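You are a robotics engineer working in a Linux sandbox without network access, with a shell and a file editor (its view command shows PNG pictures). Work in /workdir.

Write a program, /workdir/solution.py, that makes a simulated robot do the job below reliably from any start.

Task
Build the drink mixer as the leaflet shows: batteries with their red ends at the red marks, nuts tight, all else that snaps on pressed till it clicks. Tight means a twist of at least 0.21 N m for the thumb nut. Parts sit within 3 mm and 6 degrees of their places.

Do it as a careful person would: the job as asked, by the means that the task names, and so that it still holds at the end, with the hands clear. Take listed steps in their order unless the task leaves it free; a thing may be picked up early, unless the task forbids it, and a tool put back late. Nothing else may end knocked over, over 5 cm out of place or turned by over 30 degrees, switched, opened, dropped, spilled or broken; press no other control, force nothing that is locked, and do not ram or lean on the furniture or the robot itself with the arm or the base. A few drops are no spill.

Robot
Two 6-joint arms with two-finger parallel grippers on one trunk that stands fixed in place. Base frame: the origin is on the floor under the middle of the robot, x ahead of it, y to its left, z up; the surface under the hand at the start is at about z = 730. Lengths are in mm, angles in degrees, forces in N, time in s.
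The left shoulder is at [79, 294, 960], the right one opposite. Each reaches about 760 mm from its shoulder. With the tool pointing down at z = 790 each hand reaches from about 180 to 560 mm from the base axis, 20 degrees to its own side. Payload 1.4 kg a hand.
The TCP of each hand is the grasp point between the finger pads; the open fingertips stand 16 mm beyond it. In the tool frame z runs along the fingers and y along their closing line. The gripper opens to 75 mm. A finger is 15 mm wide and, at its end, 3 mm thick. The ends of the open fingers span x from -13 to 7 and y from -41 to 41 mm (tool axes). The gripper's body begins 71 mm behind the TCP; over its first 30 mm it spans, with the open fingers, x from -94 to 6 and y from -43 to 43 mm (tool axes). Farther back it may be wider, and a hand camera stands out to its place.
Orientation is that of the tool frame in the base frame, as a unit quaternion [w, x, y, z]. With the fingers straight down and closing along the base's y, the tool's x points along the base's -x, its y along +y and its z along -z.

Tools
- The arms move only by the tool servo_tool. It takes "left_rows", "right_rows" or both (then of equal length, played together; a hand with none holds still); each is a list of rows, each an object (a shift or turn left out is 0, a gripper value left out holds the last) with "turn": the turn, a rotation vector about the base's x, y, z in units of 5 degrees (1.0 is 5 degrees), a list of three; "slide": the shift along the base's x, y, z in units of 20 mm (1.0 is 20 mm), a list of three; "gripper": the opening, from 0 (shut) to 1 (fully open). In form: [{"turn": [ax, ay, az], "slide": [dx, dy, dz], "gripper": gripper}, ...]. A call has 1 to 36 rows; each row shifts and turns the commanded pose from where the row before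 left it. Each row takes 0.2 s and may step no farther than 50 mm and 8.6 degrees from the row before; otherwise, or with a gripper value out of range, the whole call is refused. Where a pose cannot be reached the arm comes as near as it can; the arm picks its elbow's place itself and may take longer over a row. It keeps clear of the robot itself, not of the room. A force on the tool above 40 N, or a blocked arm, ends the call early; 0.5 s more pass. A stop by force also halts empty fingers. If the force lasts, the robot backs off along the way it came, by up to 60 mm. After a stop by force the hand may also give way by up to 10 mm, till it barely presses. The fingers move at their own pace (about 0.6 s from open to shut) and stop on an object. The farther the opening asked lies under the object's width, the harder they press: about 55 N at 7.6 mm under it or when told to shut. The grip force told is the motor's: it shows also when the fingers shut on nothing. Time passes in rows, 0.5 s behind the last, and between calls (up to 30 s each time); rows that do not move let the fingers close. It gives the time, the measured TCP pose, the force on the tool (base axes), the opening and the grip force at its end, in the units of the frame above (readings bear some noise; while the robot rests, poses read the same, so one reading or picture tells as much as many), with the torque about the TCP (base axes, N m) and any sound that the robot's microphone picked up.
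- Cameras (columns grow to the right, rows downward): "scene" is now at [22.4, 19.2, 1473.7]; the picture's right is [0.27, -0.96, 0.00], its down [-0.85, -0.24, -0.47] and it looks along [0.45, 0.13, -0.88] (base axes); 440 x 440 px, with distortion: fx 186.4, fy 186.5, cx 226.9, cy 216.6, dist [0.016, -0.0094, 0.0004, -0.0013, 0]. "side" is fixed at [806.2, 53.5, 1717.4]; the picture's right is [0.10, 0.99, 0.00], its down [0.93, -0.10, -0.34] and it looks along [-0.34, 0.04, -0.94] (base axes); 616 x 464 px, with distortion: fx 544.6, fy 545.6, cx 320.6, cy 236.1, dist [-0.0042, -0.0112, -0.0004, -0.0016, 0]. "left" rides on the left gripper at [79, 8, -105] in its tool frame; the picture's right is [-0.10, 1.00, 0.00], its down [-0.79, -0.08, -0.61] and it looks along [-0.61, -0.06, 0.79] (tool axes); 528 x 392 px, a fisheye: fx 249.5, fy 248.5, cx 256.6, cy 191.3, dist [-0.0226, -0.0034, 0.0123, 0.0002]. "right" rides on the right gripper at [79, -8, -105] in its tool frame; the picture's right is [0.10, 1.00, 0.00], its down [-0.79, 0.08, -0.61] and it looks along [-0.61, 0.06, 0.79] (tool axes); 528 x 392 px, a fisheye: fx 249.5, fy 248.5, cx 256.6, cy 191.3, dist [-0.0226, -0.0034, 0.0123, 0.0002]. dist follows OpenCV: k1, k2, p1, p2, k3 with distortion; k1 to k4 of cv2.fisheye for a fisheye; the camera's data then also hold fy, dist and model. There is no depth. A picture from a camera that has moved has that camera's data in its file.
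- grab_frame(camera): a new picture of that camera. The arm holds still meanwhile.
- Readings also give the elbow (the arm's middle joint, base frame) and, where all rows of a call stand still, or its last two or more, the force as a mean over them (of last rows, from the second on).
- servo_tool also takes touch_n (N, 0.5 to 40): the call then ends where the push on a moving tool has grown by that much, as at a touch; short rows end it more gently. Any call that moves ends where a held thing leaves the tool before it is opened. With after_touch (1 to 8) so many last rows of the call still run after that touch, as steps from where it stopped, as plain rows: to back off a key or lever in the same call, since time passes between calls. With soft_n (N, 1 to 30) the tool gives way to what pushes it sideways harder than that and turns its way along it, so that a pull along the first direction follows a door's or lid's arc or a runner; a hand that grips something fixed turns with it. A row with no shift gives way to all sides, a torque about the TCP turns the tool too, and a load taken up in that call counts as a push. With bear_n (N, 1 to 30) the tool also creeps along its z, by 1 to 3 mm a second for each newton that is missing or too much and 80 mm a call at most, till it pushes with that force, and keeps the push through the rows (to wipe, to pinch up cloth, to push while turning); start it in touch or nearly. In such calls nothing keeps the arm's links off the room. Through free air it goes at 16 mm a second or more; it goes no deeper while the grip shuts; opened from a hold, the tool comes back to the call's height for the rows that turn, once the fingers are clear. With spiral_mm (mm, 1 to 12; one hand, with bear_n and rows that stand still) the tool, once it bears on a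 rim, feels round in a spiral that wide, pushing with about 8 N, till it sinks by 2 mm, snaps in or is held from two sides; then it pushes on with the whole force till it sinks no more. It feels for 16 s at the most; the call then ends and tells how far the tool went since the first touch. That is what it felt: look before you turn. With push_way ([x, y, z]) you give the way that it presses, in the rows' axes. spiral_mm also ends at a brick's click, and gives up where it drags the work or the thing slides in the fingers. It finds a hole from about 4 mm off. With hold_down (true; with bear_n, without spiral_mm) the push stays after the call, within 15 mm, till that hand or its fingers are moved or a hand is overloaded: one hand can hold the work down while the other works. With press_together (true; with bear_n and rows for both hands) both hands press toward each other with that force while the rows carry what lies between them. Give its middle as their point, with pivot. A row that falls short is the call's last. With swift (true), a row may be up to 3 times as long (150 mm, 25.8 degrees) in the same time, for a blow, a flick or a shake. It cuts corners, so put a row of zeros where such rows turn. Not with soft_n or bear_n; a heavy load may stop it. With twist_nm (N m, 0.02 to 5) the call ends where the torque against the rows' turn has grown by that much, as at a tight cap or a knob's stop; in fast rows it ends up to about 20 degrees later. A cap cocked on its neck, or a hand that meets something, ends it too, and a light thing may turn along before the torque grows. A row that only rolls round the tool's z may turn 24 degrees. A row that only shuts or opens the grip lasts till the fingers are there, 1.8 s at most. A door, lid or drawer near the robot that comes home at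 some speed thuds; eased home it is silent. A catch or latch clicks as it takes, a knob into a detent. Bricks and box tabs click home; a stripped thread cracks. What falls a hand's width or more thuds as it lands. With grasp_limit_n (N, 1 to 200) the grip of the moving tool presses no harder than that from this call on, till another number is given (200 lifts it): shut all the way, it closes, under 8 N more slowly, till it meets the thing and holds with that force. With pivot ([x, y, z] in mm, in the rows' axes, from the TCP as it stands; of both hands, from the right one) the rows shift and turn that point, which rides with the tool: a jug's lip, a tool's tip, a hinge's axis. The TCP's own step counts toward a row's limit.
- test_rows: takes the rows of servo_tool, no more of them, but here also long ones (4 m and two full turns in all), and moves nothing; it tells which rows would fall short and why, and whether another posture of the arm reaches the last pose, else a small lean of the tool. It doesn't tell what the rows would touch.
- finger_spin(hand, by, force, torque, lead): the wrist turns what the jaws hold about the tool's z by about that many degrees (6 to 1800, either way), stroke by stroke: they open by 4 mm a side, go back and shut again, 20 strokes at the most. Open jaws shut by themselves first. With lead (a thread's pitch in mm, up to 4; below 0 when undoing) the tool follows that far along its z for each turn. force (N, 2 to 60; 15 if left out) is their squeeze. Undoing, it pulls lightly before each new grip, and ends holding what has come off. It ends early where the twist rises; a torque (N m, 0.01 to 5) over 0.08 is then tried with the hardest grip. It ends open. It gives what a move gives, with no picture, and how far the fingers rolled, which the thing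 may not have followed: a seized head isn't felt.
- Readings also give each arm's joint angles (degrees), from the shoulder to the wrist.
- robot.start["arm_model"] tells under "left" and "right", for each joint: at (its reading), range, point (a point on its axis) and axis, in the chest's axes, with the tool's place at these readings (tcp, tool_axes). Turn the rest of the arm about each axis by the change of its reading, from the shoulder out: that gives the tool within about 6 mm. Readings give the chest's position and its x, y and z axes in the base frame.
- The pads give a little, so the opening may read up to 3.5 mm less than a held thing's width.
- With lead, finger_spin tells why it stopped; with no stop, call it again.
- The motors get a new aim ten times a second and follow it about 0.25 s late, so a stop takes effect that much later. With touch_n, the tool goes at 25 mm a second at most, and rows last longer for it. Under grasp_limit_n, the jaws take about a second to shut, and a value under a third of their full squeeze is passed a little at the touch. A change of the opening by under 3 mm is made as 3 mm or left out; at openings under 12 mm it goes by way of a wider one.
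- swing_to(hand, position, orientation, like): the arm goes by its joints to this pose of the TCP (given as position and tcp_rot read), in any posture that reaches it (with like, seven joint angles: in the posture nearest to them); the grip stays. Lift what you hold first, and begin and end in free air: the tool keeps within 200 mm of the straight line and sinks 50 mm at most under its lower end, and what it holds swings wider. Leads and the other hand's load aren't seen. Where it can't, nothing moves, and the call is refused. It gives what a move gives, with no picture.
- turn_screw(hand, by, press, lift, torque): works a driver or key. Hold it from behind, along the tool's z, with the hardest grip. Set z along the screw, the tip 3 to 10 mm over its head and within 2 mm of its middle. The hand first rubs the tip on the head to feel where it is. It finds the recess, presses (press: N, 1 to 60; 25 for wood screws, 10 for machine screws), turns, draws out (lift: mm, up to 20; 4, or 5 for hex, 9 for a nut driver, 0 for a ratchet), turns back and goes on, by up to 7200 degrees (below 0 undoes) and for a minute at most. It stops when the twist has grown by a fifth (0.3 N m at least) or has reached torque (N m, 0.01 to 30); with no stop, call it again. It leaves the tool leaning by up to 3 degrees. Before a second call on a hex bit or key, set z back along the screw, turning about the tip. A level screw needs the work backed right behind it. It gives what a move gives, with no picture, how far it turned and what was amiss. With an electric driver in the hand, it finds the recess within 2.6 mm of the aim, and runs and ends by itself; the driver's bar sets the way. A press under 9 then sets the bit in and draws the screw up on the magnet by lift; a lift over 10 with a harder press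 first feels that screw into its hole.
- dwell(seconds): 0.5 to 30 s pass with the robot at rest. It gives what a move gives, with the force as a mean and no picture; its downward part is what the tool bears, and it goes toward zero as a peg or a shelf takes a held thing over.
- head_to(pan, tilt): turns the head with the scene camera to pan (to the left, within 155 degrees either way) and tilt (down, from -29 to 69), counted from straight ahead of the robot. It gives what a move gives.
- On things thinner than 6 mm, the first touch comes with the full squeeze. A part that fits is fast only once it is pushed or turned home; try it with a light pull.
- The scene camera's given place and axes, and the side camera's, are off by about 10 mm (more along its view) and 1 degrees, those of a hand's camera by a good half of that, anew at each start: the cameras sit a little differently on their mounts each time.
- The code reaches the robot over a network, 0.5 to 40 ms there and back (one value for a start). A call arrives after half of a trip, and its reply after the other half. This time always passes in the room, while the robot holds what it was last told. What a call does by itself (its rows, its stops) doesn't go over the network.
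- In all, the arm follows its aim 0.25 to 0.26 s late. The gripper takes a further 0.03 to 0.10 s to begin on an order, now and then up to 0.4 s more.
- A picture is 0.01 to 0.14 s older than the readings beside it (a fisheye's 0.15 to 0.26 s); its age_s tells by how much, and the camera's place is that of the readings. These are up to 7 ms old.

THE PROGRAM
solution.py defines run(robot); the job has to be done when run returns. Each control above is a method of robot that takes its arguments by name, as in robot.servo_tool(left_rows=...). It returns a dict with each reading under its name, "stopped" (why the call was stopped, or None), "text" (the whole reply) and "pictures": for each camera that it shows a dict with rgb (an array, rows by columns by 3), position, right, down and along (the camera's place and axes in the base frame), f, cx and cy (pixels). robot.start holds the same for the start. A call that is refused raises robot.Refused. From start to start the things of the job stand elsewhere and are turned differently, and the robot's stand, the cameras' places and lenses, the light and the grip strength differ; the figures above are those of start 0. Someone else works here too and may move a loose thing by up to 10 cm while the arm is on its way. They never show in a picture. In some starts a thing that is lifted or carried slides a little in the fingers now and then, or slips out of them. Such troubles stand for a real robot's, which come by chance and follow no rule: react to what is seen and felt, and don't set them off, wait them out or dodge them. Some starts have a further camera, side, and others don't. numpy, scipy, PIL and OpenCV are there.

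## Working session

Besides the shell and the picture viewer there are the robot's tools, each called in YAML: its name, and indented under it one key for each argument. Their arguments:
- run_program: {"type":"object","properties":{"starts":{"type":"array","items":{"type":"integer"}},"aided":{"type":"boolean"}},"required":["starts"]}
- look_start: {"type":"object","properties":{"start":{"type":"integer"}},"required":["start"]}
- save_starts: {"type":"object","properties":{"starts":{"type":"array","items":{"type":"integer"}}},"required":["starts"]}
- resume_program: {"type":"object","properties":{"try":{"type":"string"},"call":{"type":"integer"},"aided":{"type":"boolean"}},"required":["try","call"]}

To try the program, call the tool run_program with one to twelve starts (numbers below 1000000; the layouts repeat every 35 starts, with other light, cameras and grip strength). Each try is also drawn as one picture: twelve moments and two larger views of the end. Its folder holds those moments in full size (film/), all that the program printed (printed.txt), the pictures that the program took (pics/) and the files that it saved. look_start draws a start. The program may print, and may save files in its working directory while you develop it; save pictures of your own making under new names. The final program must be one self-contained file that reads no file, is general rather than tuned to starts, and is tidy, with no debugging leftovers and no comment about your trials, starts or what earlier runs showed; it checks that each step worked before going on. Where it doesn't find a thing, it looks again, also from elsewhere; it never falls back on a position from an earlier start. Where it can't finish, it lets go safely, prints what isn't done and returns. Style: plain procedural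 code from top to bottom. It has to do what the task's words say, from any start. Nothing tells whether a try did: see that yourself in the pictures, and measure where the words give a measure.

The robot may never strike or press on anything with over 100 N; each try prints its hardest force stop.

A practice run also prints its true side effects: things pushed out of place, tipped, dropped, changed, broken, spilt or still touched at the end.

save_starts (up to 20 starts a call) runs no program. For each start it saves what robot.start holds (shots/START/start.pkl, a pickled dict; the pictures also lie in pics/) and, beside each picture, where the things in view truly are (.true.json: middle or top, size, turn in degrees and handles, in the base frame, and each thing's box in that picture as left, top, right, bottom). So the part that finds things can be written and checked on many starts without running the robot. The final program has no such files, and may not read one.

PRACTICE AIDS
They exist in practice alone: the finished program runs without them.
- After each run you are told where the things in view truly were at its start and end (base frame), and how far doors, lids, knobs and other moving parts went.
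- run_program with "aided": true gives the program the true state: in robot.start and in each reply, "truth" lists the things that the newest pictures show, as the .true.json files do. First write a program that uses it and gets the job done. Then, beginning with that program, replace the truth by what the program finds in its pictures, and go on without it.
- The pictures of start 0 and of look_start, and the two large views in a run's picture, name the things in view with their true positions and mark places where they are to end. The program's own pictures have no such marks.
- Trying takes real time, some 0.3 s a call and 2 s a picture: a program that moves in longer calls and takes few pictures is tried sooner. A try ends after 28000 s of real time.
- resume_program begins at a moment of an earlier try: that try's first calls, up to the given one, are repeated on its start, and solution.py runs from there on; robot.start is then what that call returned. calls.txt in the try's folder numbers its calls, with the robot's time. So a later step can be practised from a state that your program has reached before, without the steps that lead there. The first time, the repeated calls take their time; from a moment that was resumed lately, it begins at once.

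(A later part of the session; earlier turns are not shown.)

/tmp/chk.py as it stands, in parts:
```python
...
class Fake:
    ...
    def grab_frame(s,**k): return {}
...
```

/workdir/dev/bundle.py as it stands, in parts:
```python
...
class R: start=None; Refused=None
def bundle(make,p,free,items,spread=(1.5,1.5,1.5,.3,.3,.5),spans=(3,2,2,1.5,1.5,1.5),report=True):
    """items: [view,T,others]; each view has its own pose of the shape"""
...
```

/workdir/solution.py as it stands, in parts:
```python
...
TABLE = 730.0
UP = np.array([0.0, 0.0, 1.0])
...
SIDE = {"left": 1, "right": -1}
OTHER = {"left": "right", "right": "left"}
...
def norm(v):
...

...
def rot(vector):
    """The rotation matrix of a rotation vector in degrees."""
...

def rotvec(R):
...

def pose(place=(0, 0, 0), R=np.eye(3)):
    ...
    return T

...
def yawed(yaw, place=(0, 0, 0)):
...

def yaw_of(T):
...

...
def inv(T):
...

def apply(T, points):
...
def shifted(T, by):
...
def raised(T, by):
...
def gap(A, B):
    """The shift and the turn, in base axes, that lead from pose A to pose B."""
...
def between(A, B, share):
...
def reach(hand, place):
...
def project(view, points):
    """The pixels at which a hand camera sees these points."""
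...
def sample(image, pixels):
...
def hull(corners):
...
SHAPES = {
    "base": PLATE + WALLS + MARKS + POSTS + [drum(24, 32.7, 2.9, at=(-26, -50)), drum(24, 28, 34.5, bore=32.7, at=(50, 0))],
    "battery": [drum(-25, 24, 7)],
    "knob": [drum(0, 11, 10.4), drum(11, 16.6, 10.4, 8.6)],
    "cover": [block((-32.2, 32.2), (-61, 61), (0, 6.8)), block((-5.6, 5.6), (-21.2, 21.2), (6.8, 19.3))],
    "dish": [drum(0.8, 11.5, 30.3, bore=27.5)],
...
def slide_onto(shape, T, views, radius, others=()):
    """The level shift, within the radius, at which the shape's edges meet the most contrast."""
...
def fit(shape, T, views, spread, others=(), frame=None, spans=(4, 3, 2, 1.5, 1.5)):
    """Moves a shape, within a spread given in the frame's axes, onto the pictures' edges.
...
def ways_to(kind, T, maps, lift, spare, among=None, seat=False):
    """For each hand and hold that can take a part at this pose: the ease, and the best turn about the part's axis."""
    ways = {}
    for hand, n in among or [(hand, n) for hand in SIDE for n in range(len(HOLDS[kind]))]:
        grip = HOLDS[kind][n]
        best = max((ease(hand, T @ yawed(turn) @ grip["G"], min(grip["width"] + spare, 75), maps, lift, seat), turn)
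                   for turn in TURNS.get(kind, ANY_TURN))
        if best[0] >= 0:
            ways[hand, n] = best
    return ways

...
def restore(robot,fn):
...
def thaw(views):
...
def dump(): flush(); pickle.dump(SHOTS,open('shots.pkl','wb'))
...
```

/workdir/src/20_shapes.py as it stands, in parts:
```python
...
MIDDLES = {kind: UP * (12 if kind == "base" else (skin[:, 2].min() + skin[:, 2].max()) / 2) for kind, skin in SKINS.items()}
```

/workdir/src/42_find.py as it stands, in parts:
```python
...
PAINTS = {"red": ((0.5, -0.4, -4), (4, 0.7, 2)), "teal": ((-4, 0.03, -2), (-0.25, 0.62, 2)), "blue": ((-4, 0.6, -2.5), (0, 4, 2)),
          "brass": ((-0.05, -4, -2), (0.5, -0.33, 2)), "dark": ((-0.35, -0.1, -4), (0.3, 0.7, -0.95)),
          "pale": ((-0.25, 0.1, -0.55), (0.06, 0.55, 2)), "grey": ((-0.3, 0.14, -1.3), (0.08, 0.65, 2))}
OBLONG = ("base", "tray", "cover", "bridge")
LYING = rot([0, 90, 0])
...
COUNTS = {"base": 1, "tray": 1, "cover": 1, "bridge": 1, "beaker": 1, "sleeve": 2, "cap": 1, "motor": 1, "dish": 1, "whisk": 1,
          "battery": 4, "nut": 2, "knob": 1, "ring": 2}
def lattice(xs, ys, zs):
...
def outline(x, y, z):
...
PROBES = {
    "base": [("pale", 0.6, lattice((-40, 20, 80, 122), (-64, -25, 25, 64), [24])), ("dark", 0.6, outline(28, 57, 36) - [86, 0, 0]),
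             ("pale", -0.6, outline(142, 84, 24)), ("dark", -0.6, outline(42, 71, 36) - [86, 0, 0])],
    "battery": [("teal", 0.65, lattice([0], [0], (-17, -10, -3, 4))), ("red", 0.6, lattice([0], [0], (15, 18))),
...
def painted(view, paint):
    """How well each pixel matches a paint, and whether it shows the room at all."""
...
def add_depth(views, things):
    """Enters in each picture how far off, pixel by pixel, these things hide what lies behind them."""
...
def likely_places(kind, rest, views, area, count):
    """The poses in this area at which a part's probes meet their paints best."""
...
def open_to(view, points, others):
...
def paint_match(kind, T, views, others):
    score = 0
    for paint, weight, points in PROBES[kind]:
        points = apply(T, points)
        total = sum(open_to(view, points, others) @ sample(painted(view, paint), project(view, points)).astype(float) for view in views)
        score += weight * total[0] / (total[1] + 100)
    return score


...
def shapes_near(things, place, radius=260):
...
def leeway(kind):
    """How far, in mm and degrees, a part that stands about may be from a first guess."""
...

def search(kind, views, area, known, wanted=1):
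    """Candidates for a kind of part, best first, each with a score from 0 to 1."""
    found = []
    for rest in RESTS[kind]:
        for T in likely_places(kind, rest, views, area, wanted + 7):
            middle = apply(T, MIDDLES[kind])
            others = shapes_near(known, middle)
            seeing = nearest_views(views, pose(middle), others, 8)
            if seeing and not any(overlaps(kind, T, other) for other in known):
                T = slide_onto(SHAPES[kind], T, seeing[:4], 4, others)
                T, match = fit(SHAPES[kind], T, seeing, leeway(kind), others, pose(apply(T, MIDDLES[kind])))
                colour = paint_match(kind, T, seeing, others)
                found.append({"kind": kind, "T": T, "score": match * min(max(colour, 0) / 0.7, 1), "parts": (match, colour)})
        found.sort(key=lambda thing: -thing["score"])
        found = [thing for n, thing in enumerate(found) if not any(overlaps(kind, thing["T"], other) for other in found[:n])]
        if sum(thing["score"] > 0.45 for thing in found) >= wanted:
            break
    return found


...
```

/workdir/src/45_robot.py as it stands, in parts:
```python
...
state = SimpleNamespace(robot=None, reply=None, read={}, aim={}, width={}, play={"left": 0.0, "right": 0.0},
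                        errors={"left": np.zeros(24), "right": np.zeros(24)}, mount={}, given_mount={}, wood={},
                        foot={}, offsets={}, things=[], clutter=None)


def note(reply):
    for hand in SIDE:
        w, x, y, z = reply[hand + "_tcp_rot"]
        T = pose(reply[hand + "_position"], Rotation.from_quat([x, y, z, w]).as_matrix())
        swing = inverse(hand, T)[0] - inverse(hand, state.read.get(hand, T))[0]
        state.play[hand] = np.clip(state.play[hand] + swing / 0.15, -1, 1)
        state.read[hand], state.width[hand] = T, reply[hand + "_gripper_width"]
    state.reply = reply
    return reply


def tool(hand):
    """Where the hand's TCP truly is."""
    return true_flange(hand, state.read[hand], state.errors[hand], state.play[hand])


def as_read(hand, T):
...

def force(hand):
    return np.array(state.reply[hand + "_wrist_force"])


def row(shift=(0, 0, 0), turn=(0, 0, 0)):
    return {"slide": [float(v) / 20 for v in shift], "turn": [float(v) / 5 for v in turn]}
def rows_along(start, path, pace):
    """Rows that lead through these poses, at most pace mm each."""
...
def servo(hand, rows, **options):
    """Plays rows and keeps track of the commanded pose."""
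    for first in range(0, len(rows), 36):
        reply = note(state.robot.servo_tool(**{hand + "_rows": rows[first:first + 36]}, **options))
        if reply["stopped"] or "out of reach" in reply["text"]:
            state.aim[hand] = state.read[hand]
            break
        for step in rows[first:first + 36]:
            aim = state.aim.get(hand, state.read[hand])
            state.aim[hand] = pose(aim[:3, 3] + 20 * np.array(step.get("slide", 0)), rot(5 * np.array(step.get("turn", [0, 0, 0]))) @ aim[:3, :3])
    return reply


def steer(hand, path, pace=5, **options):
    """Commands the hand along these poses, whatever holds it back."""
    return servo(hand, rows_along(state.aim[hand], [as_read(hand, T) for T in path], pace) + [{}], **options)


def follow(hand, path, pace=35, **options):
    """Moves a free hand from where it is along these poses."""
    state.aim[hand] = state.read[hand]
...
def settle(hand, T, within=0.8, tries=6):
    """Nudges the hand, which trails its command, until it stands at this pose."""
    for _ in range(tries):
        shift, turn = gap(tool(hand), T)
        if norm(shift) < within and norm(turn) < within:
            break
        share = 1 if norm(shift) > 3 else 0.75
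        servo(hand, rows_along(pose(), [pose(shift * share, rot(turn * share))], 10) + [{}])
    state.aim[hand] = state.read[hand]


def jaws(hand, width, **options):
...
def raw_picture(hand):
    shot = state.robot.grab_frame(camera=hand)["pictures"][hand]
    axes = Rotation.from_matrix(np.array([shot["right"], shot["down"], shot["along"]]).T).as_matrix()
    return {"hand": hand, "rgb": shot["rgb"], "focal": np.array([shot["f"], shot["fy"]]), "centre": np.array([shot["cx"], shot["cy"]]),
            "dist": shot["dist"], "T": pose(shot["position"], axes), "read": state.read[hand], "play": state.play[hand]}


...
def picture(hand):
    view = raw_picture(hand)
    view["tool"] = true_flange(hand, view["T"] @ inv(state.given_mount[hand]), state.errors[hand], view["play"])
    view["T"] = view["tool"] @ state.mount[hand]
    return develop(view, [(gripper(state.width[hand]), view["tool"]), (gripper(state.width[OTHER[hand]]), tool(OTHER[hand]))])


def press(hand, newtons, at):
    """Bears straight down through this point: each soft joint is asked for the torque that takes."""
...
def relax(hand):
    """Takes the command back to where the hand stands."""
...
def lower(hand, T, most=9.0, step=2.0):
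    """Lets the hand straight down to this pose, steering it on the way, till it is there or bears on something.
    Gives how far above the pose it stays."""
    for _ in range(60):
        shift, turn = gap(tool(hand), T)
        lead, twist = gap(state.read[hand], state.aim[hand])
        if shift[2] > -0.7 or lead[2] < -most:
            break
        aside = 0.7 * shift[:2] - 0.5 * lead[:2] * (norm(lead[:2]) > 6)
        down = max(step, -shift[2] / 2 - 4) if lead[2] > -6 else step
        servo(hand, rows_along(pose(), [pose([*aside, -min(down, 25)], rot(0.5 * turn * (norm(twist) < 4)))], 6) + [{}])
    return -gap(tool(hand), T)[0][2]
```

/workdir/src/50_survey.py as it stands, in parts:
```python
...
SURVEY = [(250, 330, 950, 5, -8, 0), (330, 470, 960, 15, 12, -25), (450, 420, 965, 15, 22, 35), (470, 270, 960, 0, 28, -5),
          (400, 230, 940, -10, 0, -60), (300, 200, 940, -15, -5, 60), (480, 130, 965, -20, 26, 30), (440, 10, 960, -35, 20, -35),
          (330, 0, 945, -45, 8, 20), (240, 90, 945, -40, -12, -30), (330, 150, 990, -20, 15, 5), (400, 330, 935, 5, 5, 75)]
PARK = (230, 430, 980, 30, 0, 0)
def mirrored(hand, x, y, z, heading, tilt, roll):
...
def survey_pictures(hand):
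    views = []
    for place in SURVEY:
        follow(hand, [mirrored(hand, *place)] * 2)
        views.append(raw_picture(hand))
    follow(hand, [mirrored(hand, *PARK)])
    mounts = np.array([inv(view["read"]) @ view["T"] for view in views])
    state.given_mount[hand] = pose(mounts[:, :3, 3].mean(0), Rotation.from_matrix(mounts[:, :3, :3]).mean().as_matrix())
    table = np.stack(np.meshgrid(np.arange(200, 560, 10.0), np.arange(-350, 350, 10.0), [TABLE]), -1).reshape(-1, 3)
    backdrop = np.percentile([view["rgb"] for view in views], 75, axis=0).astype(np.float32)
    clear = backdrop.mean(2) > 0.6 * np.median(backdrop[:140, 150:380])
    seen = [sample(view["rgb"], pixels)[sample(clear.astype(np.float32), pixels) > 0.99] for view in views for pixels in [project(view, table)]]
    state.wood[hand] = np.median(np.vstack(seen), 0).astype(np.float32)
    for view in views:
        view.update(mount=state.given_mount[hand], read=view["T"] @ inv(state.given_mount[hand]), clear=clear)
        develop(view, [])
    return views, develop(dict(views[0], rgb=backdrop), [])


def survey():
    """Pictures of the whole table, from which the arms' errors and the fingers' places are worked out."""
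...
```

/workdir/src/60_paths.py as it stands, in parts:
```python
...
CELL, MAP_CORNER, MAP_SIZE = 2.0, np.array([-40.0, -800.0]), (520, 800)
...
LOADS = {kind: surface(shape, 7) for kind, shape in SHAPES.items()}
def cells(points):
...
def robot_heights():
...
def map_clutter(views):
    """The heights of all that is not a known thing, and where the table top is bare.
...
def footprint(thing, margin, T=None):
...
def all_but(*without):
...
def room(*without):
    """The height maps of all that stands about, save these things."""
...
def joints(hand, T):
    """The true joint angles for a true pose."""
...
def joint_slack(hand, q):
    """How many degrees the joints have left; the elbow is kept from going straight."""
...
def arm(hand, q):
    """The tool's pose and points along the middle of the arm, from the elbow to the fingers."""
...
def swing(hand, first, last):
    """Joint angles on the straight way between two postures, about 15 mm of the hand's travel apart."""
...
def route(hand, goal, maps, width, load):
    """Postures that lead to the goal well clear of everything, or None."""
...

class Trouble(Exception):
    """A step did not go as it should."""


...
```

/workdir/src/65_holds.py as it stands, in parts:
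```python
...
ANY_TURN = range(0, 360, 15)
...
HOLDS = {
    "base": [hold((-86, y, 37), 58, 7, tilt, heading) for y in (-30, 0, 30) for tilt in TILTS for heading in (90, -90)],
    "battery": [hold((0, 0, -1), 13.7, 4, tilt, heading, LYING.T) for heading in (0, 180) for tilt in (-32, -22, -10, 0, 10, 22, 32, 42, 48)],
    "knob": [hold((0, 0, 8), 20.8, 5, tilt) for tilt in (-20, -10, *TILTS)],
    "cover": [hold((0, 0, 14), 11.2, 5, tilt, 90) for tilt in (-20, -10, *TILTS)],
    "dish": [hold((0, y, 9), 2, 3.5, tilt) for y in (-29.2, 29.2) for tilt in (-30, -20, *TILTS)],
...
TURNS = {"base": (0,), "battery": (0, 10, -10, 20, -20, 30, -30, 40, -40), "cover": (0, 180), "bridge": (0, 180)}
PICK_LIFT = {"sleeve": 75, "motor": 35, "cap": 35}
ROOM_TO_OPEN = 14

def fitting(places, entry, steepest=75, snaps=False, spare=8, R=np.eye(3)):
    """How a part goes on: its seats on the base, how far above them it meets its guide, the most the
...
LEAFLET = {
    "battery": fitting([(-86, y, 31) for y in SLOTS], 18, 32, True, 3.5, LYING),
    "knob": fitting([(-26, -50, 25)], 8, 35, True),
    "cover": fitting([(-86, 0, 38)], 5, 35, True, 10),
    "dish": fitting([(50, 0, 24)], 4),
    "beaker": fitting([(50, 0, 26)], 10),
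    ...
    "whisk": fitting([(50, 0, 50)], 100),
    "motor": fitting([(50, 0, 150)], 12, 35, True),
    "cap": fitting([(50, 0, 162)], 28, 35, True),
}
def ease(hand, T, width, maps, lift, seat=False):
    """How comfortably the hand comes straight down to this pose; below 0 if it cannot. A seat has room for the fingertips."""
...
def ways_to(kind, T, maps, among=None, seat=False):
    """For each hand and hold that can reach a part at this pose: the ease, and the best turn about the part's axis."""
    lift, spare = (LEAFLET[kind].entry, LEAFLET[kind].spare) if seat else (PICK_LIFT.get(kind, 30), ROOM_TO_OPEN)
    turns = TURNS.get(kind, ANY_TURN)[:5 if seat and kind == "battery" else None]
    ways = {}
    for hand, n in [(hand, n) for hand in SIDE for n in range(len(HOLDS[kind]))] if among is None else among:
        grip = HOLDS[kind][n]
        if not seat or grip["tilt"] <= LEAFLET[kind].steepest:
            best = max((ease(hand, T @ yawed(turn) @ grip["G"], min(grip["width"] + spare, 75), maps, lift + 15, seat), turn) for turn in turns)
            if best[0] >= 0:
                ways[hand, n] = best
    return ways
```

```bash
cd /workdir && python3 - <<'E'
def edit(p,*pairs):
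    s=open(p).read()
    for a,b in pairs:
        assert s.count(a)==1,(p,a,s.count(a))
        s=s.replace(a,b)
    open(p,'w').write(s)
edit('src/45_robot.py',
('''                        foot={}, offsets={}, things=[], clutter=None)
''','''                        foot={}, offsets={}, clear={}, way_out={"left": 0, "right": 0}, snaps=0,
                        things=[], clutter=None, bare=None, hand=None, held=None, failed=[])


class Trouble(Exception):
    """A step did not go as it should."""
'''),
('''    state.reply = reply
    return reply
''','''    state.reply = reply
    listen(reply)
    return reply


def listen(reply):
    state.snaps += sum("heard" in line and ("snap" in line or "click" in line) for line in reply["text"].splitlines())
'''),
('''def force(hand):
    return np.array(state.reply[hand + "_wrist_force"])


''',''),
('''    """Plays rows and keeps track of the commanded pose."""''','''    """Plays rows and keeps track of the commanded pose. Tells whether they ran to their end."""'''),
('''            state.aim[hand] = state.read[hand]
            break
        for step''','''            state.aim[hand] = state.read[hand]
            return False
        for step'''),
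('''@ aim[:3, :3])
    return reply
''','''@ aim[:3, :3])
    return True
'''),
('''    for _ in range(tries):
        shift, turn = gap(tool(hand), T)
        if norm(shift) < within and norm(turn) < within:
            break
        share = 1 if norm(shift) > 3 else 0.75
        servo(hand, rows_along(pose(), [pose(shift * share, rot(turn * share))], 10) + [{}])
    state.aim[hand] = state.read[hand]
''','''    state.aim[hand] = state.read[hand]
    for _ in range(tries):
        shift, turn = gap(tool(hand), T)
        if norm(shift) < within and norm(turn) < within:
            break
        share = 1 if norm(shift) > 3 else 0.75
        if not servo(hand, rows_along(pose(), [pose(shift * share, rot(turn * share))], 10) + [{}]):
            break
        if norm(gap(state.read[hand], state.aim[hand])[0]) > 20:
            relax(hand)
            break
    state.aim[hand] = state.read[hand]
    if norm(gap(tool(hand), T)[0]) > 5 + within:
        raise Trouble("the hand is held back")
'''),
('''    shot = state.robot.grab_frame(camera=hand)["pictures"][hand]
''','''    reply = state.robot.grab_frame(camera=hand)
    listen(reply)
    shot = reply["pictures"][hand]
'''),
('''    view["T"] = view["tool"] @ state.mount[hand]
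''','''    view["T"], view["clear"] = view["tool"] @ state.mount[hand], True
'''),
('''        servo(hand, rows_along(pose(), [pose([*aside, -min(down, 25)], rot(0.5 * turn * (norm(twist) < 4)))], 6) + [{}])
''','''        if not servo(hand, rows_along(pose(), [pose([*aside, -min(down, 25)], rot(0.5 * turn * (norm(twist) < 4)))], 6) + [{}]):
            break
'''))
edit('src/42_find.py',
('''("dark", 0.6, outline(28, 57, 36) - [86, 0, 0]),
             ("pale", -0.6,''','''("dark", 0.6, outline(28, 57, 36) - [86, 0, 0]),
             ("teal", 0.6, outline(28, 57, 42) - [86, 0, 0]), ("pale", -0.6,'''),
('''        total = sum(open_to(view, points, others) @ sample(painted(view, paint), project(view, points)).astype(float) for view in views)
''','''        total = sum(open_to(view, points, [*others, *view["hands"]]) @ sample(painted(view, paint), project(view, points)).astype(float)
                    for view in views)
'''),
('''def search(kind, views, area, known, wanted=1):''','''def search(kind, views, area, known, wanted, hints):'''),
('''        for T in likely_places(kind, rest, views, area, wanted + 7):
''','''        for T in [*hints, *likely_places(kind, rest, views, area, wanted + 7)]:
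'''),
(''', "parts": (match, colour)})''','''})'''))
edit('src/50_survey.py',
('''    state.wood[hand] = np.median''','''    state.clear[hand], state.wood[hand] = clear, np.median'''))
s=open('src/60_paths.py').read()
s=s[:s.index('class Trouble')]+'''def back_out(hand):
    """Takes the hand straight up to where it last came in from free air."""
    relax(hand)
    rise = state.way_out[hand] - tool(hand)[2, 3]
    if rise > 6:
        follow(hand, [raised(tool(hand), rise)], 10)
    state.way_out[hand] = 0


def travel(hand, goal, maps=None):
    """Takes the hand, and what it holds, through free air to the goal."""
    back_out(hand)
    held = state.held if hand == state.hand else None
    load = held and apply(inv(held["G"]), LOADS[held["kind"]])
    maps = room(held) if maps is None else maps
    for _ in range(3):
        stops = route(hand, goal, maps, state.width[hand], load)
        if stops is None:
            raise Trouble("no clear way")
        rows, last = [], state.read[hand]
        for first, then in zip(stops, stops[1:]):
            path = [as_read(hand, arm(hand, q)[0]) for q in swing(hand, first, then)[::-2][::-1]]
            rows += rows_along(last, path, 40) + [{}]
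            last = path[-1]
        servo(hand, rows)
        state.aim[hand] = state.read[hand]
        if state.reply["stopped"]:
            raise Trouble("stopped on the way")
        if norm(gap(tool(hand), goal)[0]) < 15:
            state.way_out[hand] = goal[2, 3]
            return
    raise Trouble("fell short")


def park(hand):
    if norm(gap(tool(hand), mirrored(hand, *PARK))[0]) > 30:
        travel(hand, mirrored(hand, *PARK))


def work_with(hand):
    park(OTHER[hand])
    back_out(hand)
    state.hand = hand
'''
open('src/60_paths.py','w').write(s)
edit('src/65_holds.py',
('''(LEAFLET[kind].entry, LEAFLET[kind].spare) if seat else (PICK_LIFT.get(kind, 30), ROOM_TO_OPEN)''','''(LEAFLET[kind].entry + HOVER, LEAFLET[kind].spare) if seat else (PICK_LIFT.get(kind, 45), ROOM_TO_OPEN)'''),
('''maps, lift + 15, seat), turn)''','''maps, lift, seat), turn)'''),
('''PICK_LIFT = {"sleeve": 75, "motor": 35, "cap": 35}
''','''PICK_LIFT = {"sleeve": 90, "motor": 50, "cap": 50}
HOVER = 22
'''),
('''fitting([(50, 0, 150)], 12, 35, True)''','''fitting([(50, 0, 150)], 12, 28, True)'''),
('''fitting([(50, 0, 162)], 28, 35, True)''','''fitting([(50, 0, 162)], 28, 28, True)'''))
E
cat > src/70_looking.py <<'E'
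# ---------------------------------------------------------------- keeping track of the parts

AREA = ((160, 860), (-620, 620))
FIRM = ("sleeve", "bridge", "motor")


def the_base():
    return state.things[0]


def mounted(*kinds):
    return [thing for thing in state.things if "seat" in thing and (thing["kind"] in kinds or not kinds)]


def loose(*kinds):
    return [thing for thing in state.things if "seat" not in thing and thing["kind"] in (kinds or LEAFLET)]


def put_base(T):
    the_base()["T"] = T
    for part in mounted():
        part["T"] = T @ part["seat"]


def take_stock(views):
    """Finds the base and all parts that are not yet on it, and maps the rest of the room."""
    fitted, known = mounted(), []
    add_depth(views, [])
    for kind, count in COUNTS.items():
        wanted = count - len(mounted(kind))
        found = search(kind, views, AREA, known, wanted, [thing["T"] for thing in loose(kind)]) if wanted else []
        trace("found", kind, *["%.2f@%d,%d,%d" % (t["score"], *t["T"][:3, 3]) for t in found[:wanted + 1]])  #D
        found = [thing for thing in found[:wanted] if thing["score"] > 0.28]
        if kind == "base":
            if not found:
                raise Trouble("the base is not to be seen")
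            for part in fitted:
                part["T"] = found[0]["T"] @ part["seat"]
            found += fitted + loose("peg")
        known += found
        add_depth(views, found)
    state.things = known
    state.clutter, state.bare = map_clutter(views)


def look_around():
    """New pictures of the whole table, from above all that has been built."""
    views, maps = [], room()
    for hand in SIDE:
        work_with(hand)
        jaws(hand, 75)
        for place in SURVEY:
            try:
                travel(hand, raised(mirrored(hand, *place), 35), maps)
            except Trouble:
                continue
            views.append(dict(picture(hand), clear=state.clear[hand]))
    return views


def look(hand):
    """A close picture; what the hand holds hides part of it."""
    view = picture(hand)
    if state.held:
        state.held["T"] = view["tool"] @ inv(state.held["G"])
        view["hands"].append((SHAPES[state.held["kind"]], state.held["T"]))
    return view


def moved(piece, by):
    if "planes" in piece:
        return hull(piece["corners"] + by)
    return dict(piece, low=piece["low"] + by[2], high=piece["high"] + by[2], at=piece["at"] + by * [1, 1, 0])


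def refit_base(views):
    """Fits the base, with the parts that sit on it without play, to close pictures."""
    T, firm = the_base()["T"], mounted(*FIRM)
    shape = SHAPES["base"] + [moved(piece, part["seat"][:3, 3]) for part in firm for piece in SHAPES[part["kind"]]]
    others = shapes_near(all_but(the_base(), state.held, *firm), T[:3, 3])
    if len(views) == 1:
        T = slide_onto(shape, yawed(yaw_of(T), [*T[:2, 3], TABLE]), views, 10, others)
    T, match = fit(shape, T, views, [3, 3, 1.5, 0.6, 0.6, 2], others)
    trace("  base", *gap(the_base()["T"], T), "m %.2f" % match)  #D
    if match < 0.27:
        raise Trouble("the base is not where it was")
    put_base(T)


def refit(thing, views):
    """Fits a loose part to close pictures."""
    kind, T = thing["kind"], thing["T"]
    if kind == "base":
        return refit_base(views)
    others = shapes_near(all_but(thing), T[:3, 3])
    if len(views) == 1:
        T = slide_onto(SHAPES[kind], T, views, 7, others)
    T, match = fit(SHAPES[kind], T, views, leeway(kind), others, pose(apply(T, MIDDLES[kind])))
    colour = paint_match(kind, T, views[-1:], others)
    trace("  fit", kind, *gap(thing["T"], T), "m %.2f c %.2f" % (match, colour))  #D
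    if match < 0.18 or colour < 0.15:
        raise Trouble(f"the {kind} is not where it was")
    thing["T"] = T


def is_holding(hand):
    width = state.held["grip"]["width"]
    return abs(state.width[hand] - width) < min(3.5, 0.7 * width)


def check_hold(hand, lifted=True):
    """Takes a picture and corrects where the part sits in the fingers: they push it level as they shut, and later it may slide down."""
    thing = state.held
    if not is_holding(hand):
        raise Trouble(f"the {thing['kind']} is not in the fingers")
    view = look(hand)
    closing = view["tool"][:3, 1]
    frame = yawed(np.degrees(np.arctan2(-closing[0], closing[1])), apply(view["tool"], thing["grip"]["pinch"]))
    spread = [0.3, 0.7, 1.5, 0.7, 3, 0.7] if lifted else [1, 1, 0.3, 0.7, 1, 1]
    others = shapes_near(all_but(thing), frame[:3, 3])
    fits = [fit(SHAPES[thing["kind"]], raised(thing["T"], -drop), [dict(view, hands=view["hands"][:2])], spread, others, frame)
            for drop in ((0, 4, 8, 12) if lifted else (0,))]
    T, match = max(fits, key=lambda result: result[1] + 0.08 * (result is fits[0]))
    trace("  in hand", *gap(inv(frame) @ thing["T"], inv(frame) @ T), "m", *["%.2f" % f[1] for f in fits])  #D
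    if match > 0.15:
        thing["T"], thing["G"] = T, inv(T) @ view["tool"]
    return view


def sits_at(thing, seat, view):
    """Whether a picture shows the part in its seat; its pose is set to what is seen."""
    refit_base([view])
    kind, T = thing["kind"], the_base()["T"] @ seat
    others = shapes_near(all_but(thing), T[:3, 3])
    frame = pose(apply(T, MIDDLES[kind]))
    fits = [fit(SHAPES[kind], start, [view], [2, 2, 0.7, 1, 1, 2], others, frame) for start in (T, slide_onto(SHAPES[kind], T, [view], 8, others))]
    thing["T"], match = max(fits, key=lambda result: result[1] + 0.08 * (result is fits[0]))
    shift, turn = gap(inv(the_base()["T"]) @ T, inv(the_base()["T"]) @ thing["T"])
    trace("  SITS", kind, shift, turn, "m", *["%.2f" % f[1] for f in fits], "c %.2f" % paint_match(kind, thing["T"], [view], others))  #D
    return match > 0.15 and norm(shift) < 3.5
E
cat > src/75_handling.py <<'E'
# ---------------------------------------------------------------- handling the parts

PECKS = [(0, 0), (2.5, 0), (-2.5, 0), (1.2, 2.2), (-1.2, -2.2), (1.2, -2.2), (-1.2, 2.2), (0, 0), (4.5, 0), (-4.5, 0)]
WHISK_NECK = 9.5
NUT_SEAT, NUT_PITCH, NUT_TORQUE = 159, 1.25, 0.42


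def grasp(hand, thing, n, turn):
    """Brings the fingers round a thing, looking on the way, and shuts them."""
    kind, grip = thing["kind"], HOLDS[thing["kind"]][n]
    thing["T"] = thing["T"] @ yawed(turn)
    work_with(hand)
    jaws(hand, grip["width"] + ROOM_TO_OPEN)
    travel(hand, raised(thing["T"] @ grip["G"], PICK_LIFT.get(kind, 45)))
    views = [look(hand)]
    refit(thing, views)
    settle(hand, raised(thing["T"] @ grip["G"], PICK_LIFT.get(kind, 45) - 3), 2.5)
    for up, within in ((20, 1.5), (0, 0.8)):
        follow(hand, [raised(thing["T"] @ grip["G"], up + 2)], 12)
        settle(hand, raised(thing["T"] @ grip["G"], up), within)
        views.append(look(hand))
        refit(thing, views)
    settle(hand, thing["T"] @ grip["G"], 1.2)
    jaws(hand, 0)
    off = inv(tool(hand)) @ thing["T"] @ grip["G"]
    thing.update(grip=grip, G=grip["G"] @ inv(pose(off[:3, 3] * [1, 0, 1], rot(rotvec(off) * [0, 1, 0]))))
    state.held = thing
    trace("  shut", kind, off[:3, 3], rotvec(off), "w", state.width[hand])  #D
    if not is_holding(hand):
        release(hand, ROOM_TO_OPEN)
        raise Trouble(f"the fingers missed the {kind}")


def pick(hand, thing, n, turn):
    grasp(hand, thing, n, turn)
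    if thing["kind"] == "sleeve" and abs(thing["T"][2, 3] - TABLE - 8) < 4:
        state.things.append({"kind": "peg", "T": pose([*thing["T"][:2, 3], TABLE])})
    check_hold(hand, lifted=False)
    back_out(hand)
    check_hold(hand)


def release(hand, spare):
    relax(hand)
    thing, state.held = state.held, None
    thing["T"] = tool(hand) @ inv(thing["G"])
    jaws(hand, max(thing["grip"]["width"], state.width[hand]) + spare)


def set_down(hand, T):
    """Sets the held part down on the table at this pose."""
    thing = state.held
    travel(hand, raised(T @ thing["G"], 35))
    check_hold(hand)
    follow(hand, [raised(T @ thing["G"], 9)], 10)
    settle(hand, raised(T @ thing["G"], 6), 1.2)
    lower(hand, raised(T @ thing["G"], -4), most=5)
    release(hand, ROOM_TO_OPEN)
    thing["T"] = shifted(T, (thing["T"][:3, 3] - T[:3, 3]) * [1, 1, 0])
    back_out(hand)
    refit(thing, [look(hand)])


def over(seat, up, aside=(0, 0, 0)):
    """The tool's pose that has the held part so far above its seat."""
    return shifted(the_base()["T"] @ seat @ state.held["G"], UP * up + aside)


def touch(hand, seat, entry, offset):
    """Lets the part down on its guide, off the middle along and across the fingers. Gives the height above the seat that it comes to."""
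    closing = tool(hand)[:3, 1] * [1, 1, 0]
    aside = offset[0] * np.cross(closing, UP) + offset[1] * closing
    relax(hand)
    steer(hand, [over(seat, entry + 7, (tool(hand)[:3, 3] - over(seat, 0)[:3, 3]) * [1, 1, 0])])
    settle(hand, over(seat, entry + 5, aside), 1.0)
    height = entry - 7 + lower(hand, over(seat, entry - 7, aside))
    trace("  touch", offset, "%.1f" % (height - entry), part_at(hand, seat))  #D
    if not is_holding(hand):
        raise Trouble(f"the {state.held['kind']} was knocked out of the fingers")
    return height


def enter(hand, seat, entry):
    """Tries spot after spot till the part sinks past its guide's rim; a shallow guide's rim is felt first."""
    rim = entry if entry > 6 else touch(hand, seat, entry, (6, 0))
    return any(touch(hand, seat, entry, offset) < rim - min(0.6 * entry, 3.5) for offset in PECKS)


def sink(hand, seat, height):
    """Lowers the part along its guide. Gives how far above this height it stays."""
    return lower(hand, over(seat, height, (tool(hand)[:3, 3] - over(seat, 0)[:3, 3]) * [1, 1, 0]))


def press_home(hand, seat, snaps):
    """Presses the held part harder and harder till a snap is heard."""
    for newtons in (9, 13, 17, 21, 25, 29):
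        if state.snaps > snaps or not press(hand, newtons, apply(tool(hand) @ inv(state.held["G"]), MIDDLES[state.held["kind"]])):
            break
        trace("  press", newtons, part_at(hand, seat))  #D
    relax(hand)
    return state.snaps > snaps


def insert(hand, seat):
    """Takes the held part from above its seat all the way in. Tells whether it got there."""
    kind, snaps = state.held["kind"], state.snaps
    how = LEAFLET[kind]
    travel(hand, over(seat, how.entry + HOVER))
    views = [check_hold(hand)]
    refit_base(views)
    follow(hand, [over(seat, how.entry + 10)], 10)
    settle(hand, over(seat, how.entry + 8), 1.2)
    views.append(check_hold(hand))
    refit_base(views)
    if not enter(hand, seat, how.entry):
        return False
    if kind == "whisk" and (sink(hand, seat, WHISK_NECK + 5) > 3 or not enter(hand, seat, WHISK_NECK)):
        return False
    height = sink(hand, seat, -5) - 5
    trace("  down %.1f" % height, part_at(hand, seat))  #D
    if how.snaps:
        return height < 9 and press_home(hand, seat, snaps)
    if height > 3.5:
        press(hand, 9, apply(tool(hand) @ inv(state.held["G"]), MIDDLES[kind]))
        trace("  pushed", part_at(hand, seat))  #D
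        relax(hand)
        height = sink(hand, seat, -5) - 5
    probe(hand, seat)  #D
    return height < 4.5


def mount(hand, thing, seat, turn):
    """Seats the held part, lets go and looks whether it sits."""
    if not any(insert(hand, seat @ yawed(turn)) for _ in range(2)):
        raise Trouble(f"the {thing['kind']} does not go in")
    release(hand, LEAFLET[thing["kind"]].spare)
    follow(hand, [raised(tool(hand), 30)], 8)
    if sits_at(thing, seat, look(hand)):
        thing.update(seat=seat, T=the_base()["T"] @ seat)


def widest_stroke(nut):
    """The hand, the hold and the first and last angle of the longest clockwise stroke on a nut."""
    maps, strokes = room(nut), []
    for hand in SIDE:
        for grip in HOLDS["nut"]:
            poses = [nut["T"] @ yawed(turn) @ grip["G"] for turn in ANY_TURN]
            free = [min(joint_slack(hand, joints(hand, raised(T, up))) for up in (-8, 0)) > 7 and ease(hand, T, 37, maps, 20, True) >= 0 for T in poses]
            span = -15
            for k, clear in enumerate(free * 2):
                span = min(span + 15, 180) if clear else -15
                strokes.append((span - grip["tilt"] + 20 * (hand == state.hand), span, hand, grip, 15 * k))
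    _, span, hand, grip, first = max(strokes, key=lambda stroke: stroke[0])
    if span < 30:
        raise Trouble("no room to turn the nut")
    return hand, grip, first, first - span


def twist(hand, T, degrees, **options):
    """Commands a clockwise turn about this pose's axis, from the commanded pose on."""
    axis = shifted(pose(R=T[:3, :3]), state.read[hand][:3, 3] + T[:3, 3] - tool(hand)[:3, 3])
    steps = np.linspace(0, degrees, math.ceil(abs(degrees) / 5) + 1)[1:]
    return servo(hand, rows_along(state.aim[hand], [axis @ yawed(-step) @ inv(axis) @ state.aim[hand] for step in steps], 20), **options)


def pull_tight(hand, T, room_left):
    """Turns on by small steps, as far as there is room, till the nut bears the torque."""
    torques = [0]
    for _ in range(int(min(room_left, 45) / 3)):
        if not twist(hand, T, 3) or not servo(hand, [{}, {}]):
            break
        torques.append(state.reply[hand + "_torque"][2])
        if min(torques[-2:]) > NUT_TORQUE - 0.05 and np.mean(torques[-2:]) > NUT_TORQUE:
            trace("  tight", np.array(torques) * 100)  #D
            return True
    trace("  not tight", np.array(torques) * 100)  #D
    return False


def tighten(nut):
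    """Screws a nut down stroke by stroke till it is tight."""
    hand, grip, first, last = widest_stroke(nut)
    trace("TIGHTEN", hand, grip["tilt"], first, last)  #D
    work_with(hand)
    jaws(hand, 37)
    travel(hand, raised(nut["T"] @ yawed(first) @ grip["G"], 20))
    for stroke in range(int(4000 / (first - last))):
        if stroke % 4 == 0:
            refit_base([look(hand)])
        T = nut["T"]
        settle(hand, T @ yawed(first) @ grip["G"], 1.0)
        jaws(hand, 0)
        if abs(state.width[hand] - grip["width"]) > 3:
            jaws(hand, 37)
            del nut["seat"]
            raise Trouble("the nut is off its post")
        start = tool(hand)
        free = servo(hand, [row([0, 0, -3])]) and twist(hand, T, first - last, twist_nm=0.2)
        turned = (yaw_of(start @ inv(tool(hand))) + 30) % 360 - 30
        trace("  stroke", stroke, "%.0f" % turned, (inv(T) @ tool(hand) @ inv(grip["G"]))[:3, 3], nut["seat"][2, 3], state.reply[hand + "_torque"])  #D
        nut["tight"] = not free and pull_tight(hand, T, first - last - turned + 5)
        relax(hand)
        jaws(hand, 37)
        nut["seat"] = raised(nut["seat"], max(-NUT_PITCH * turned / 360, NUT_SEAT - nut["seat"][2, 3]))
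        put_base(the_base()["T"])
        if nut["tight"]:
            return
        now = first - (yaw_of(start @ inv(tool(hand))) + 30) % 360 + 30
        follow(hand, [nut["T"] @ yawed(turn) @ grip["G"] for turn in [*np.arange(now, first, 7), first]], 25)
    raise Trouble("the nut does not get tight")
E
cat > src/80_planning.py <<'E'
# ---------------------------------------------------------------- choosing what to do

COMFORT = 24
NUISANCE = {"whisk": 70, "beaker": 35, "sleeve": 1000, "tray": 1000, "peg": 1000}


def free_seats(kind):
    return [seat for seat in LEAFLET[kind].seats if not any(norm(part["seat"][:2, 3] - seat[:2, 3]) < 9 for part in mounted(kind))]


def merit(kind, way, *eases):
    """A chain of moves is about as good as its tightest one; a hold that has failed counts less."""
    return min(eases) + 0.4 * np.mean(eases) - 7 * state.failed.count((kind, way))


def best_ways(ways, count):
    """The easiest few ways of each hand."""
    return [way for hand in SIDE for way in sorted((way for way in ways if way[0] == hand), key=ways.get, reverse=True)[:count]]


def free_spots(thing, keep_free):
    """Poses on the bare table with room for this part, the roomy and near ones first."""
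    kind = thing["kind"]
    free = state.bare & (state.clutter <= TABLE) & ~keep_free
    for other in all_but(thing):
        free &= ~footprint(other, 0)
    distance = cv2.distanceTransform(free.astype(np.uint8), cv2.DIST_L2, 5) * CELL
    rest = pose([0, 0, 7], LYING) if kind == "battery" else pose()
    yaws = range(0, 360, 45) if kind == "battery" else range(0, 180, 45) if kind in OBLONG else [0]
    spots = [yawed(yaw, place) @ rest for place in lattice(range(230, 530, 35), range(-455, 456, 35), [TABLE]) for yaw in yaws]
    rooms = [distance[cells(apply(T, LOADS[kind]))].min() for T in spots]
    costs = [0.05 * norm(T[:3, 3] - thing["T"][:3, 3]) + 0.05 * norm(T[:2, 3] - [340, 0]) - min(space, 40) for T, space in zip(spots, rooms)]
    return [spots[k] for k in np.argsort(costs) if rooms[k] > 14]


def plan_move(thing, picks, base, keep_free):
    """The best way to a spot from which the part can later go to its seat: merit, way, and the spot as it is put there."""
    kind, maps = thing["kind"], room(thing)
    later = {}
    for seat in free_seats(kind):
        for way, result in ways_to(kind, base @ seat, room(thing, the_base()) if keep_free.any() else maps, seat=True).items():
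            later[way] = max(result, later.get(way, result))
    best = (-99, None, None)
    for tried, T in enumerate(free_spots(thing, keep_free)):
        if best[0] > 42 - tried / 6:
            break
        puts = ways_to(kind, T, maps, best_ways(picks, 3))
        again = ways_to(kind, T, maps, best_ways(later, 4)) if puts else {}
        then = max((min(again[way][0], later[way][0]) for way in again), default=-20)
        for way, (ease_there, turn) in puts.items():
            score = merit(kind, way, picks[way][0], ease_there, then)
            if score > best[0]:
                best = (score, way, T @ yawed(turn))
    return best


def move_away(thing, base, keep_free, depth=0):
    """Puts a part where it is out of the way and handy, or first moves what hinders that."""
    kind = thing["kind"]
    picks = ways_to(kind, thing["T"], room(thing))
    if max(picks.values(), default=[0])[0] < 14 and depth < 2:
        near = sorted((other for other in loose() if other is not thing and other["kind"] != "sleeve"),
                      key=lambda other: norm(other["T"][:2, 3] - thing["T"][:2, 3]))
        for hindering in [[other] for other in near[:5]] + [near[:2], near[:3]]:
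            if max(ways_to(kind, thing["T"], room(thing, *hindering)).values(), default=[0])[0] > 17:
                return move_away(hindering[0], base, keep_free | footprint(thing, 70), depth + 1)
    if not picks:
        raise Trouble(f"the {kind} cannot be reached")
    score, way, T = plan_move(thing, picks, base, keep_free)
    if way is None:
        raise Trouble(f"no room to put the {kind} down")
    trace("MOVE", kind, thing["T"][:2, 3], "to", T[:2, 3], way, "tilt", HOLDS[kind][way[1]]["tilt"], "merit %d" % score)  #D
    pick(way[0], thing, way[1], picks[way][1])
    set_down(way[0], T)


def strain(base):
    """How awkward it is to work on the base at this pose."""
    near, far = np.sort([[reach(hand, place) for place in apply(base, lattice((-86, -4, 104), [0], [0]))] for hand in SIDE], 0)
    return 0.5 * (near - 470).clip(0).sum() + 0.12 * (far - 540).clip(0).sum()


def sweep(goal):
    """The table that the base slides over on its way to this pose."""
    base = the_base()
    covered = footprint(base, 16, goal)
    for share in (0.2, 0.4, 0.6, 0.8):
        covered |= footprint(base, 8, between(base["T"], goal, share))
    return covered & ~footprint(base, 0)


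def in_the_way(covered):
    return [thing for thing in state.things[1:] if covered[cells(apply(thing["T"], LOADS[thing["kind"]]))].any()]


def plan_base():
    """Where the base is best worked on, if not where it stands, and the way to slide it there."""
    base = the_base()
    maps = room(base)
    grips = ways_to("base", base["T"], room())
    goals = [yawed(yaw_of(base["T"]) + turn, base["T"][:3, 3] + shift) for turn in (0, -15, 15, -30, 30)
             for shift in lattice(range(0, -261, -20), range(-120, 121, 20), [0])]
    costs = [strain(T) + 20 + 0.05 * norm(gap(base["T"], T)[0]) + 0.4 * norm(gap(base["T"], T)[1]) for T in goals]
    best = (strain(base["T"]), None, None)
    for k in np.argsort(costs):
        if costs[k] >= best[0]:
            break
        covered = sweep(goals[k])
        cost = costs[k] + sum(NUISANCE.get(thing["kind"], 22) for thing in in_the_way(covered))
        if cost < best[0] and (covered & (state.clutter > TABLE + 40)).sum() < 40:
            there = ways_to("base", goals[k], maps, best_ways(grips, 6))
            if there:
                best = (cost, goals[k], max(there, key=lambda way: merit("base", way, there[way][0], grips[way][0])))
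    trace("BASE", base["T"][:2, 3], "%.0f" % yaw_of(base["T"]), "strain %d" % strain(base["T"]), "cost %d" % best[0], best[1] is not None and (best[1][:2, 3], int(yaw_of(best[1])), best[2]))  #D
    return best[1:]


def place_base():
    """Slides the base to where the hands reach all over it; parts that lie in its way are put aside first."""
    goal, way = plan_base()
    if goal is None:
        return True
    covered = sweep(goal)
    for _ in range(12):
        if in_the_way(covered):
            move_away(in_the_way(covered)[0], goal, covered)
    hand, base = way[0], the_base()
    grasp(hand, base, way[1], 0)
    goal = shifted(goal @ base["G"], [0, 0, 0])
    goal[2, 3] = tool(hand)[2, 3]
    steer(hand, [goal], 8)
    for _ in range(3):
        shift, turn = gap(tool(hand), goal)
        servo(hand, rows_along(pose(), [pose(shift.clip(-15, 15) * [1, 1, 0], rot(turn.clip(-5, 5) * [0, 0, 1]))], 8) + [{}])
    release(hand, ROOM_TO_OPEN)
    back_out(hand)
    refit_base([look(hand)])
    return True


def fit_next(kind):
    """One move toward having all parts of this kind on the base. Tells whether they all are."""
    if not free_seats(kind):
        return True
    if not loose(kind):
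        raise Trouble(f"no {kind} is to be seen")
    base, jobs, pickable = the_base()["T"], [], []
    for thing in loose(kind):
        maps = room(thing)
        picks = ways_to(kind, thing["T"], maps)
        pickable.append((max(picks.values(), default=[0])[0], thing))
        for seat in free_seats(kind):
            for way, (ease_there, turn) in ways_to(kind, base @ seat, maps, list(picks), True).items():
                jobs.append((merit(kind, way, picks[way][0], ease_there), thing, way, picks[way][1], seat, turn))
    score, thing, way, pick_turn, seat, turn = max(jobs, key=lambda job: job[0], default=[-99] + [None] * 5)
    if way is None or (score < COMFORT and not thing.get("moved") and kind not in ("sleeve", "whisk")):
        thing = thing or max(pickable, key=lambda pair: pair[0])[1]
        thing["moved"] = True
        move_away(thing, base, np.zeros(MAP_SIZE, bool))
        return False
    trace("JOB", kind, thing["T"][:2, 3], seat[:2, 3], way, "tilt", HOLDS[kind][way[1]]["tilt"], pick_turn, turn, "merit %d" % score)  #D
    pick(way[0], thing, way[1], pick_turn)
    state.failed.append((kind, way))
    mount(way[0], thing, seat, turn)
    if "seat" in thing:
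        state.failed.pop()
    return not free_seats(kind)


def fit_nuts():
    """One move toward having both nuts on and tight. Tells whether they are."""
    slack = [nut for nut in mounted("nut") if not nut.get("tight")]
    if slack:
        tighten(slack[0])
    else:
        fit_next("nut")
    return sum(bool(nut.get("tight")) for nut in mounted("nut")) == 2


def free_the_hands():
    """Puts down what is held, and takes the hand up."""
    hand, thing = state.hand, state.held
    if thing and (thing["kind"] == "base" or not is_holding(hand)):
        release(hand, 8)
    elif thing:
        back_out(hand)
        way = (hand, next(n for n, grip in enumerate(HOLDS[thing["kind"]]) if grip is thing["grip"]))
        _, way, T = plan_move(thing, {way: (30, 0)}, the_base()["T"], np.zeros(MAP_SIZE, bool))
        if way is None:
            raise Trouble(f"no room to put the {thing['kind']} down")
        set_down(hand, T)
    for hand in SIDE:
        back_out(hand)


def persevere(step, *args):
    """Repeats a step till it is done; after any trouble the hands are freed and the table is looked over anew."""
    troubles, unsure = 0, not state.things
    for _ in range(30):
        try:
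            if unsure:
                free_the_hands()
                take_stock(look_around())
                unsure = False
            checkpoint_now()  #D
            if step(*args):
                return True
        except (Trouble, state.robot.Refused) as trouble:
            print("Trouble:", trouble)
            trace_trouble(trouble)  #D
            troubles, unsure = troubles + 1, True
            if troubles > 6:
                break
    return False
E
cat > src/90_run.py <<'E'
def begin(robot):
    state.robot = robot
    note(robot.start)
    state.aim = dict(state.read)
    views, _ = survey()
    state.clutter = robot_heights()
    try:
        take_stock(views)
    except Trouble as trouble:
        print("Trouble:", trouble)


def build():
    steps = [("base", place_base)] + [(kind, fit_nuts) if kind == "nut" else (kind, fit_next, kind) for kind in LEAFLET]
    if state.things and mounted():  #D
        steps = steps[1:]  #D
    while steps and persevere(*steps[0][1:]):
        steps.pop(0)
    try:
        free_the_hands()
        for hand in (state.hand or "left", OTHER[state.hand or "left"]):
            park(hand)
    except (Trouble, state.robot.Refused) as trouble:
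        print("Trouble:", trouble)
    print("Not done: " + ", ".join(step[0] for step in steps) if steps else "The mixer is built.")


def run(robot):
    begin(robot)
    build()
E
cat > dev/hooks.py <<'E'
import pickle, os, time, glob, traceback
np.set_printoptions(precision=1,suppress=True,linewidth=220)
DEV=SimpleNamespace(out=None,shots=[],resume={},stop=None,probe=(),t0=time.time(),troubles=0,most=3)
class Stop(BaseException): pass
class Rec:
    def __init__(s,robot,n=0): s.r=robot; s.start=robot.start; s.Refused=robot.Refused; s.n=n
    def __getattr__(s,n):
        def f(**k):
            r=getattr(s.r,n)(**k); s.n+=1
            x=' | '.join(l for l in r['text'].split('\n') if l.startswith(('heard','stopped')) or 'out of reach' in l)
            if x: trace('   !',x[:170])
            if r.get('truth'): DEV.truth=r['truth']
            return r
        return f
def trace(*a):
    if DEV.out is None: DEV.out=open('trace.txt','w',buffering=1)
    print(getattr(state.robot,'n',0),*a,file=DEV.out)
def part_at(hand,seat):
    T=inv(the_base()['T'])@tool(hand)@inv(state.held['G']); s,t=gap(seat,T)
    return '%s %s F%s'%(s,t,np.array(state.reply[hand+'_wrist_force']))
def slim(v): return {k:x for k,x in v.items() if k not in('colour','field','depth',*PAINTS)}
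def flush_shots():
    for s in DEV.shots:
        os.makedirs('looks',exist_ok=True); pickle.dump((s[0],s[1],[dict(t) for t in state.things]),open('looks/%04d.pkl'%s[0],'wb'))
    DEV.shots=[]
_look=look
def look(hand):
    flush_shots(); v=_look(hand); DEV.shots.append((state.robot.n,slim(v))); return v
_take_stock=take_stock
def take_stock(views):
    flush_shots(); os.makedirs('ck',exist_ok=True); pickle.dump([slim(v) for v in views],open('ck/views%04d.pkl'%state.robot.n,'wb')); _take_stock(views)
def checkpoint_now():
    flush_shots(); d={k:v for k,v in vars(state).items() if k!='robot'}; d['reply']=dict(d['reply'],pictures={})
    os.makedirs('ck',exist_ok=True); pickle.dump(d,open('ck/%04d.pkl'%state.robot.n,'wb')); trace('CK %ds cpu %ds'%(time.time()-DEV.t0,time.process_time()))
    if DEV.stop and DEV.stop(): raise Stop
def trace_trouble(t):
    flush_shots(); trace('TROUBLE',t,'@',*[f.name for f in traceback.extract_tb(t.__traceback__)[1:]]); DEV.troubles+=1
    if DEV.troubles>DEV.most: raise Stop
def probe(hand,seat):
    if state.held['kind'] in DEV.probe: press_home(hand,seat,state.snaps)
def rel_truth(*names):
    r=state.robot.grab_frame(camera='side' if 'side' in state.robot.start['pictures'] else 'scene'); tr=r.get('truth')
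    if not tr: return
    tr=tr['things'] if isinstance(tr,dict) else tr
    b=[t for t in tr if t['name']=='mixer base'][0]; B=yawed(b['yaw'],[*b['centre'][:2],730])
    trace('  truth',[(t['name'],apply(inv(B),t['centre']).round(1).tolist(),t['tilt']) for t in tr if any(n in t['name'] for n in names) and norm(np.array(t['centre'][:2])-b['centre'][:2])<135])
def resume(robot,fn):
    vars(state).update(pickle.load(open(fn,'rb'))); state.robot=Rec(robot,int(os.path.basename(fn)[:4])); note(robot.start); state.aim=dict(state.read)
def run(robot):
    try:
        if DEV.resume: resume(robot,DEV.resume)
        else: begin(Rec(robot))
        build()
    except Stop: print('stopped for a look')
    finally: flush_shots(); trace('END %ds cpu %ds'%(time.time()-DEV.t0,time.process_time()))
E
cat > mk.sh <<'E'
#!/bin/bash
# usage: mk.sh final | mk.sh 'python line for DEV settings' [more dev files] -> solution.py
cd /workdir
if [ "$1" = final ]; then for f in src/*.py; do grep -v '#D$' $f; echo; echo; done | python3 -c "import sys,re; print(re.sub(r'\n{4,}','\n\n\n',sys.stdin.read()).rstrip())" > solution.py
else (for f in src/*.py dev/hooks.py "${@:2}"; do cat $f; echo; echo; done; echo "$1") > solution.py; fi
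python3 -m py_compile solution.py
E
./mk.sh "DEV.most=1; DEV.probe=('dish','beaker','whisk')"; python3 -m pyflakes solution.py 2>&1 | head
cat > dev/dry.py <<'E'
exec(open('/workdir/dev/bundle.py').read())
trace=print
for s in (0,2,13,28):
    views=thaw(restore(R(),glob.glob('/workdir/runs/008_start%d/survey.pkl'%s)[-1])['views'])
    state.things,state.clutter,state.bare=pickle.load(open('/workdir/v/found%d.pkl'%s,'rb')); t0=time.time()
    goal,way=plan_base(); print(time.time()-t0)
    if goal is not None:
        cov=sweep(goal)
        for th in in_the_way(cov):
            picks=ways_to(th['kind'],th['T'],room(th)); r=plan_move(th,picks,goal,cov); print(th['kind'],th['T'][:2,3],len(picks),r[:2],r[2] is not None and r[2][:2,3],time.time()-t0)
E
python3 dev/dry.py
```

```text
python3.13: No module named pyflakes
BASE [610.  123.6] 95 strain 222 cost 222 False
7.764740228652954
BASE [493.7   6.5] -85 strain 47 cost 47 False
6.7389068603515625
BASE [577.2  16.7] -91 strain 180 cost 152 (array([457.2,  16.7]), -91, ('left', 4))
7.392812490463257
cover [407.7 103.1] 13 (np.float64(59.03487212269094), ('left', 2)) [300. 105.] 7.715007305145264
whisk [454.  -67.3] 18 (np.float64(55.90001692058888), ('right', 0)) [300. -70.] 9.135514974594116
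battery [412.6  12.9] 10 (np.float64(46.91285700677872), ('left', 7)) [300.  35.] 10.210794687271118
BASE [542.9  12. ] -92 strain 124 cost 107 (array([462.9,  12. ]), -91, ('left', 2))
5.565129041671753
battery [429.7  22.9] 19 (np.float64(49.06395892031939), ('right', 3)) [ 265. -105.] 6.563494682312012
battery [405.8 -98.5] 16 (np.float64(55.50396454410756), ('right', 3)) [ 300. -140.] 7.338112831115723
knob [436.2 123.8] 15 (np.float64(54.44361387788766), ('left', 1)) [335. 175.] 8.05861496925354
```

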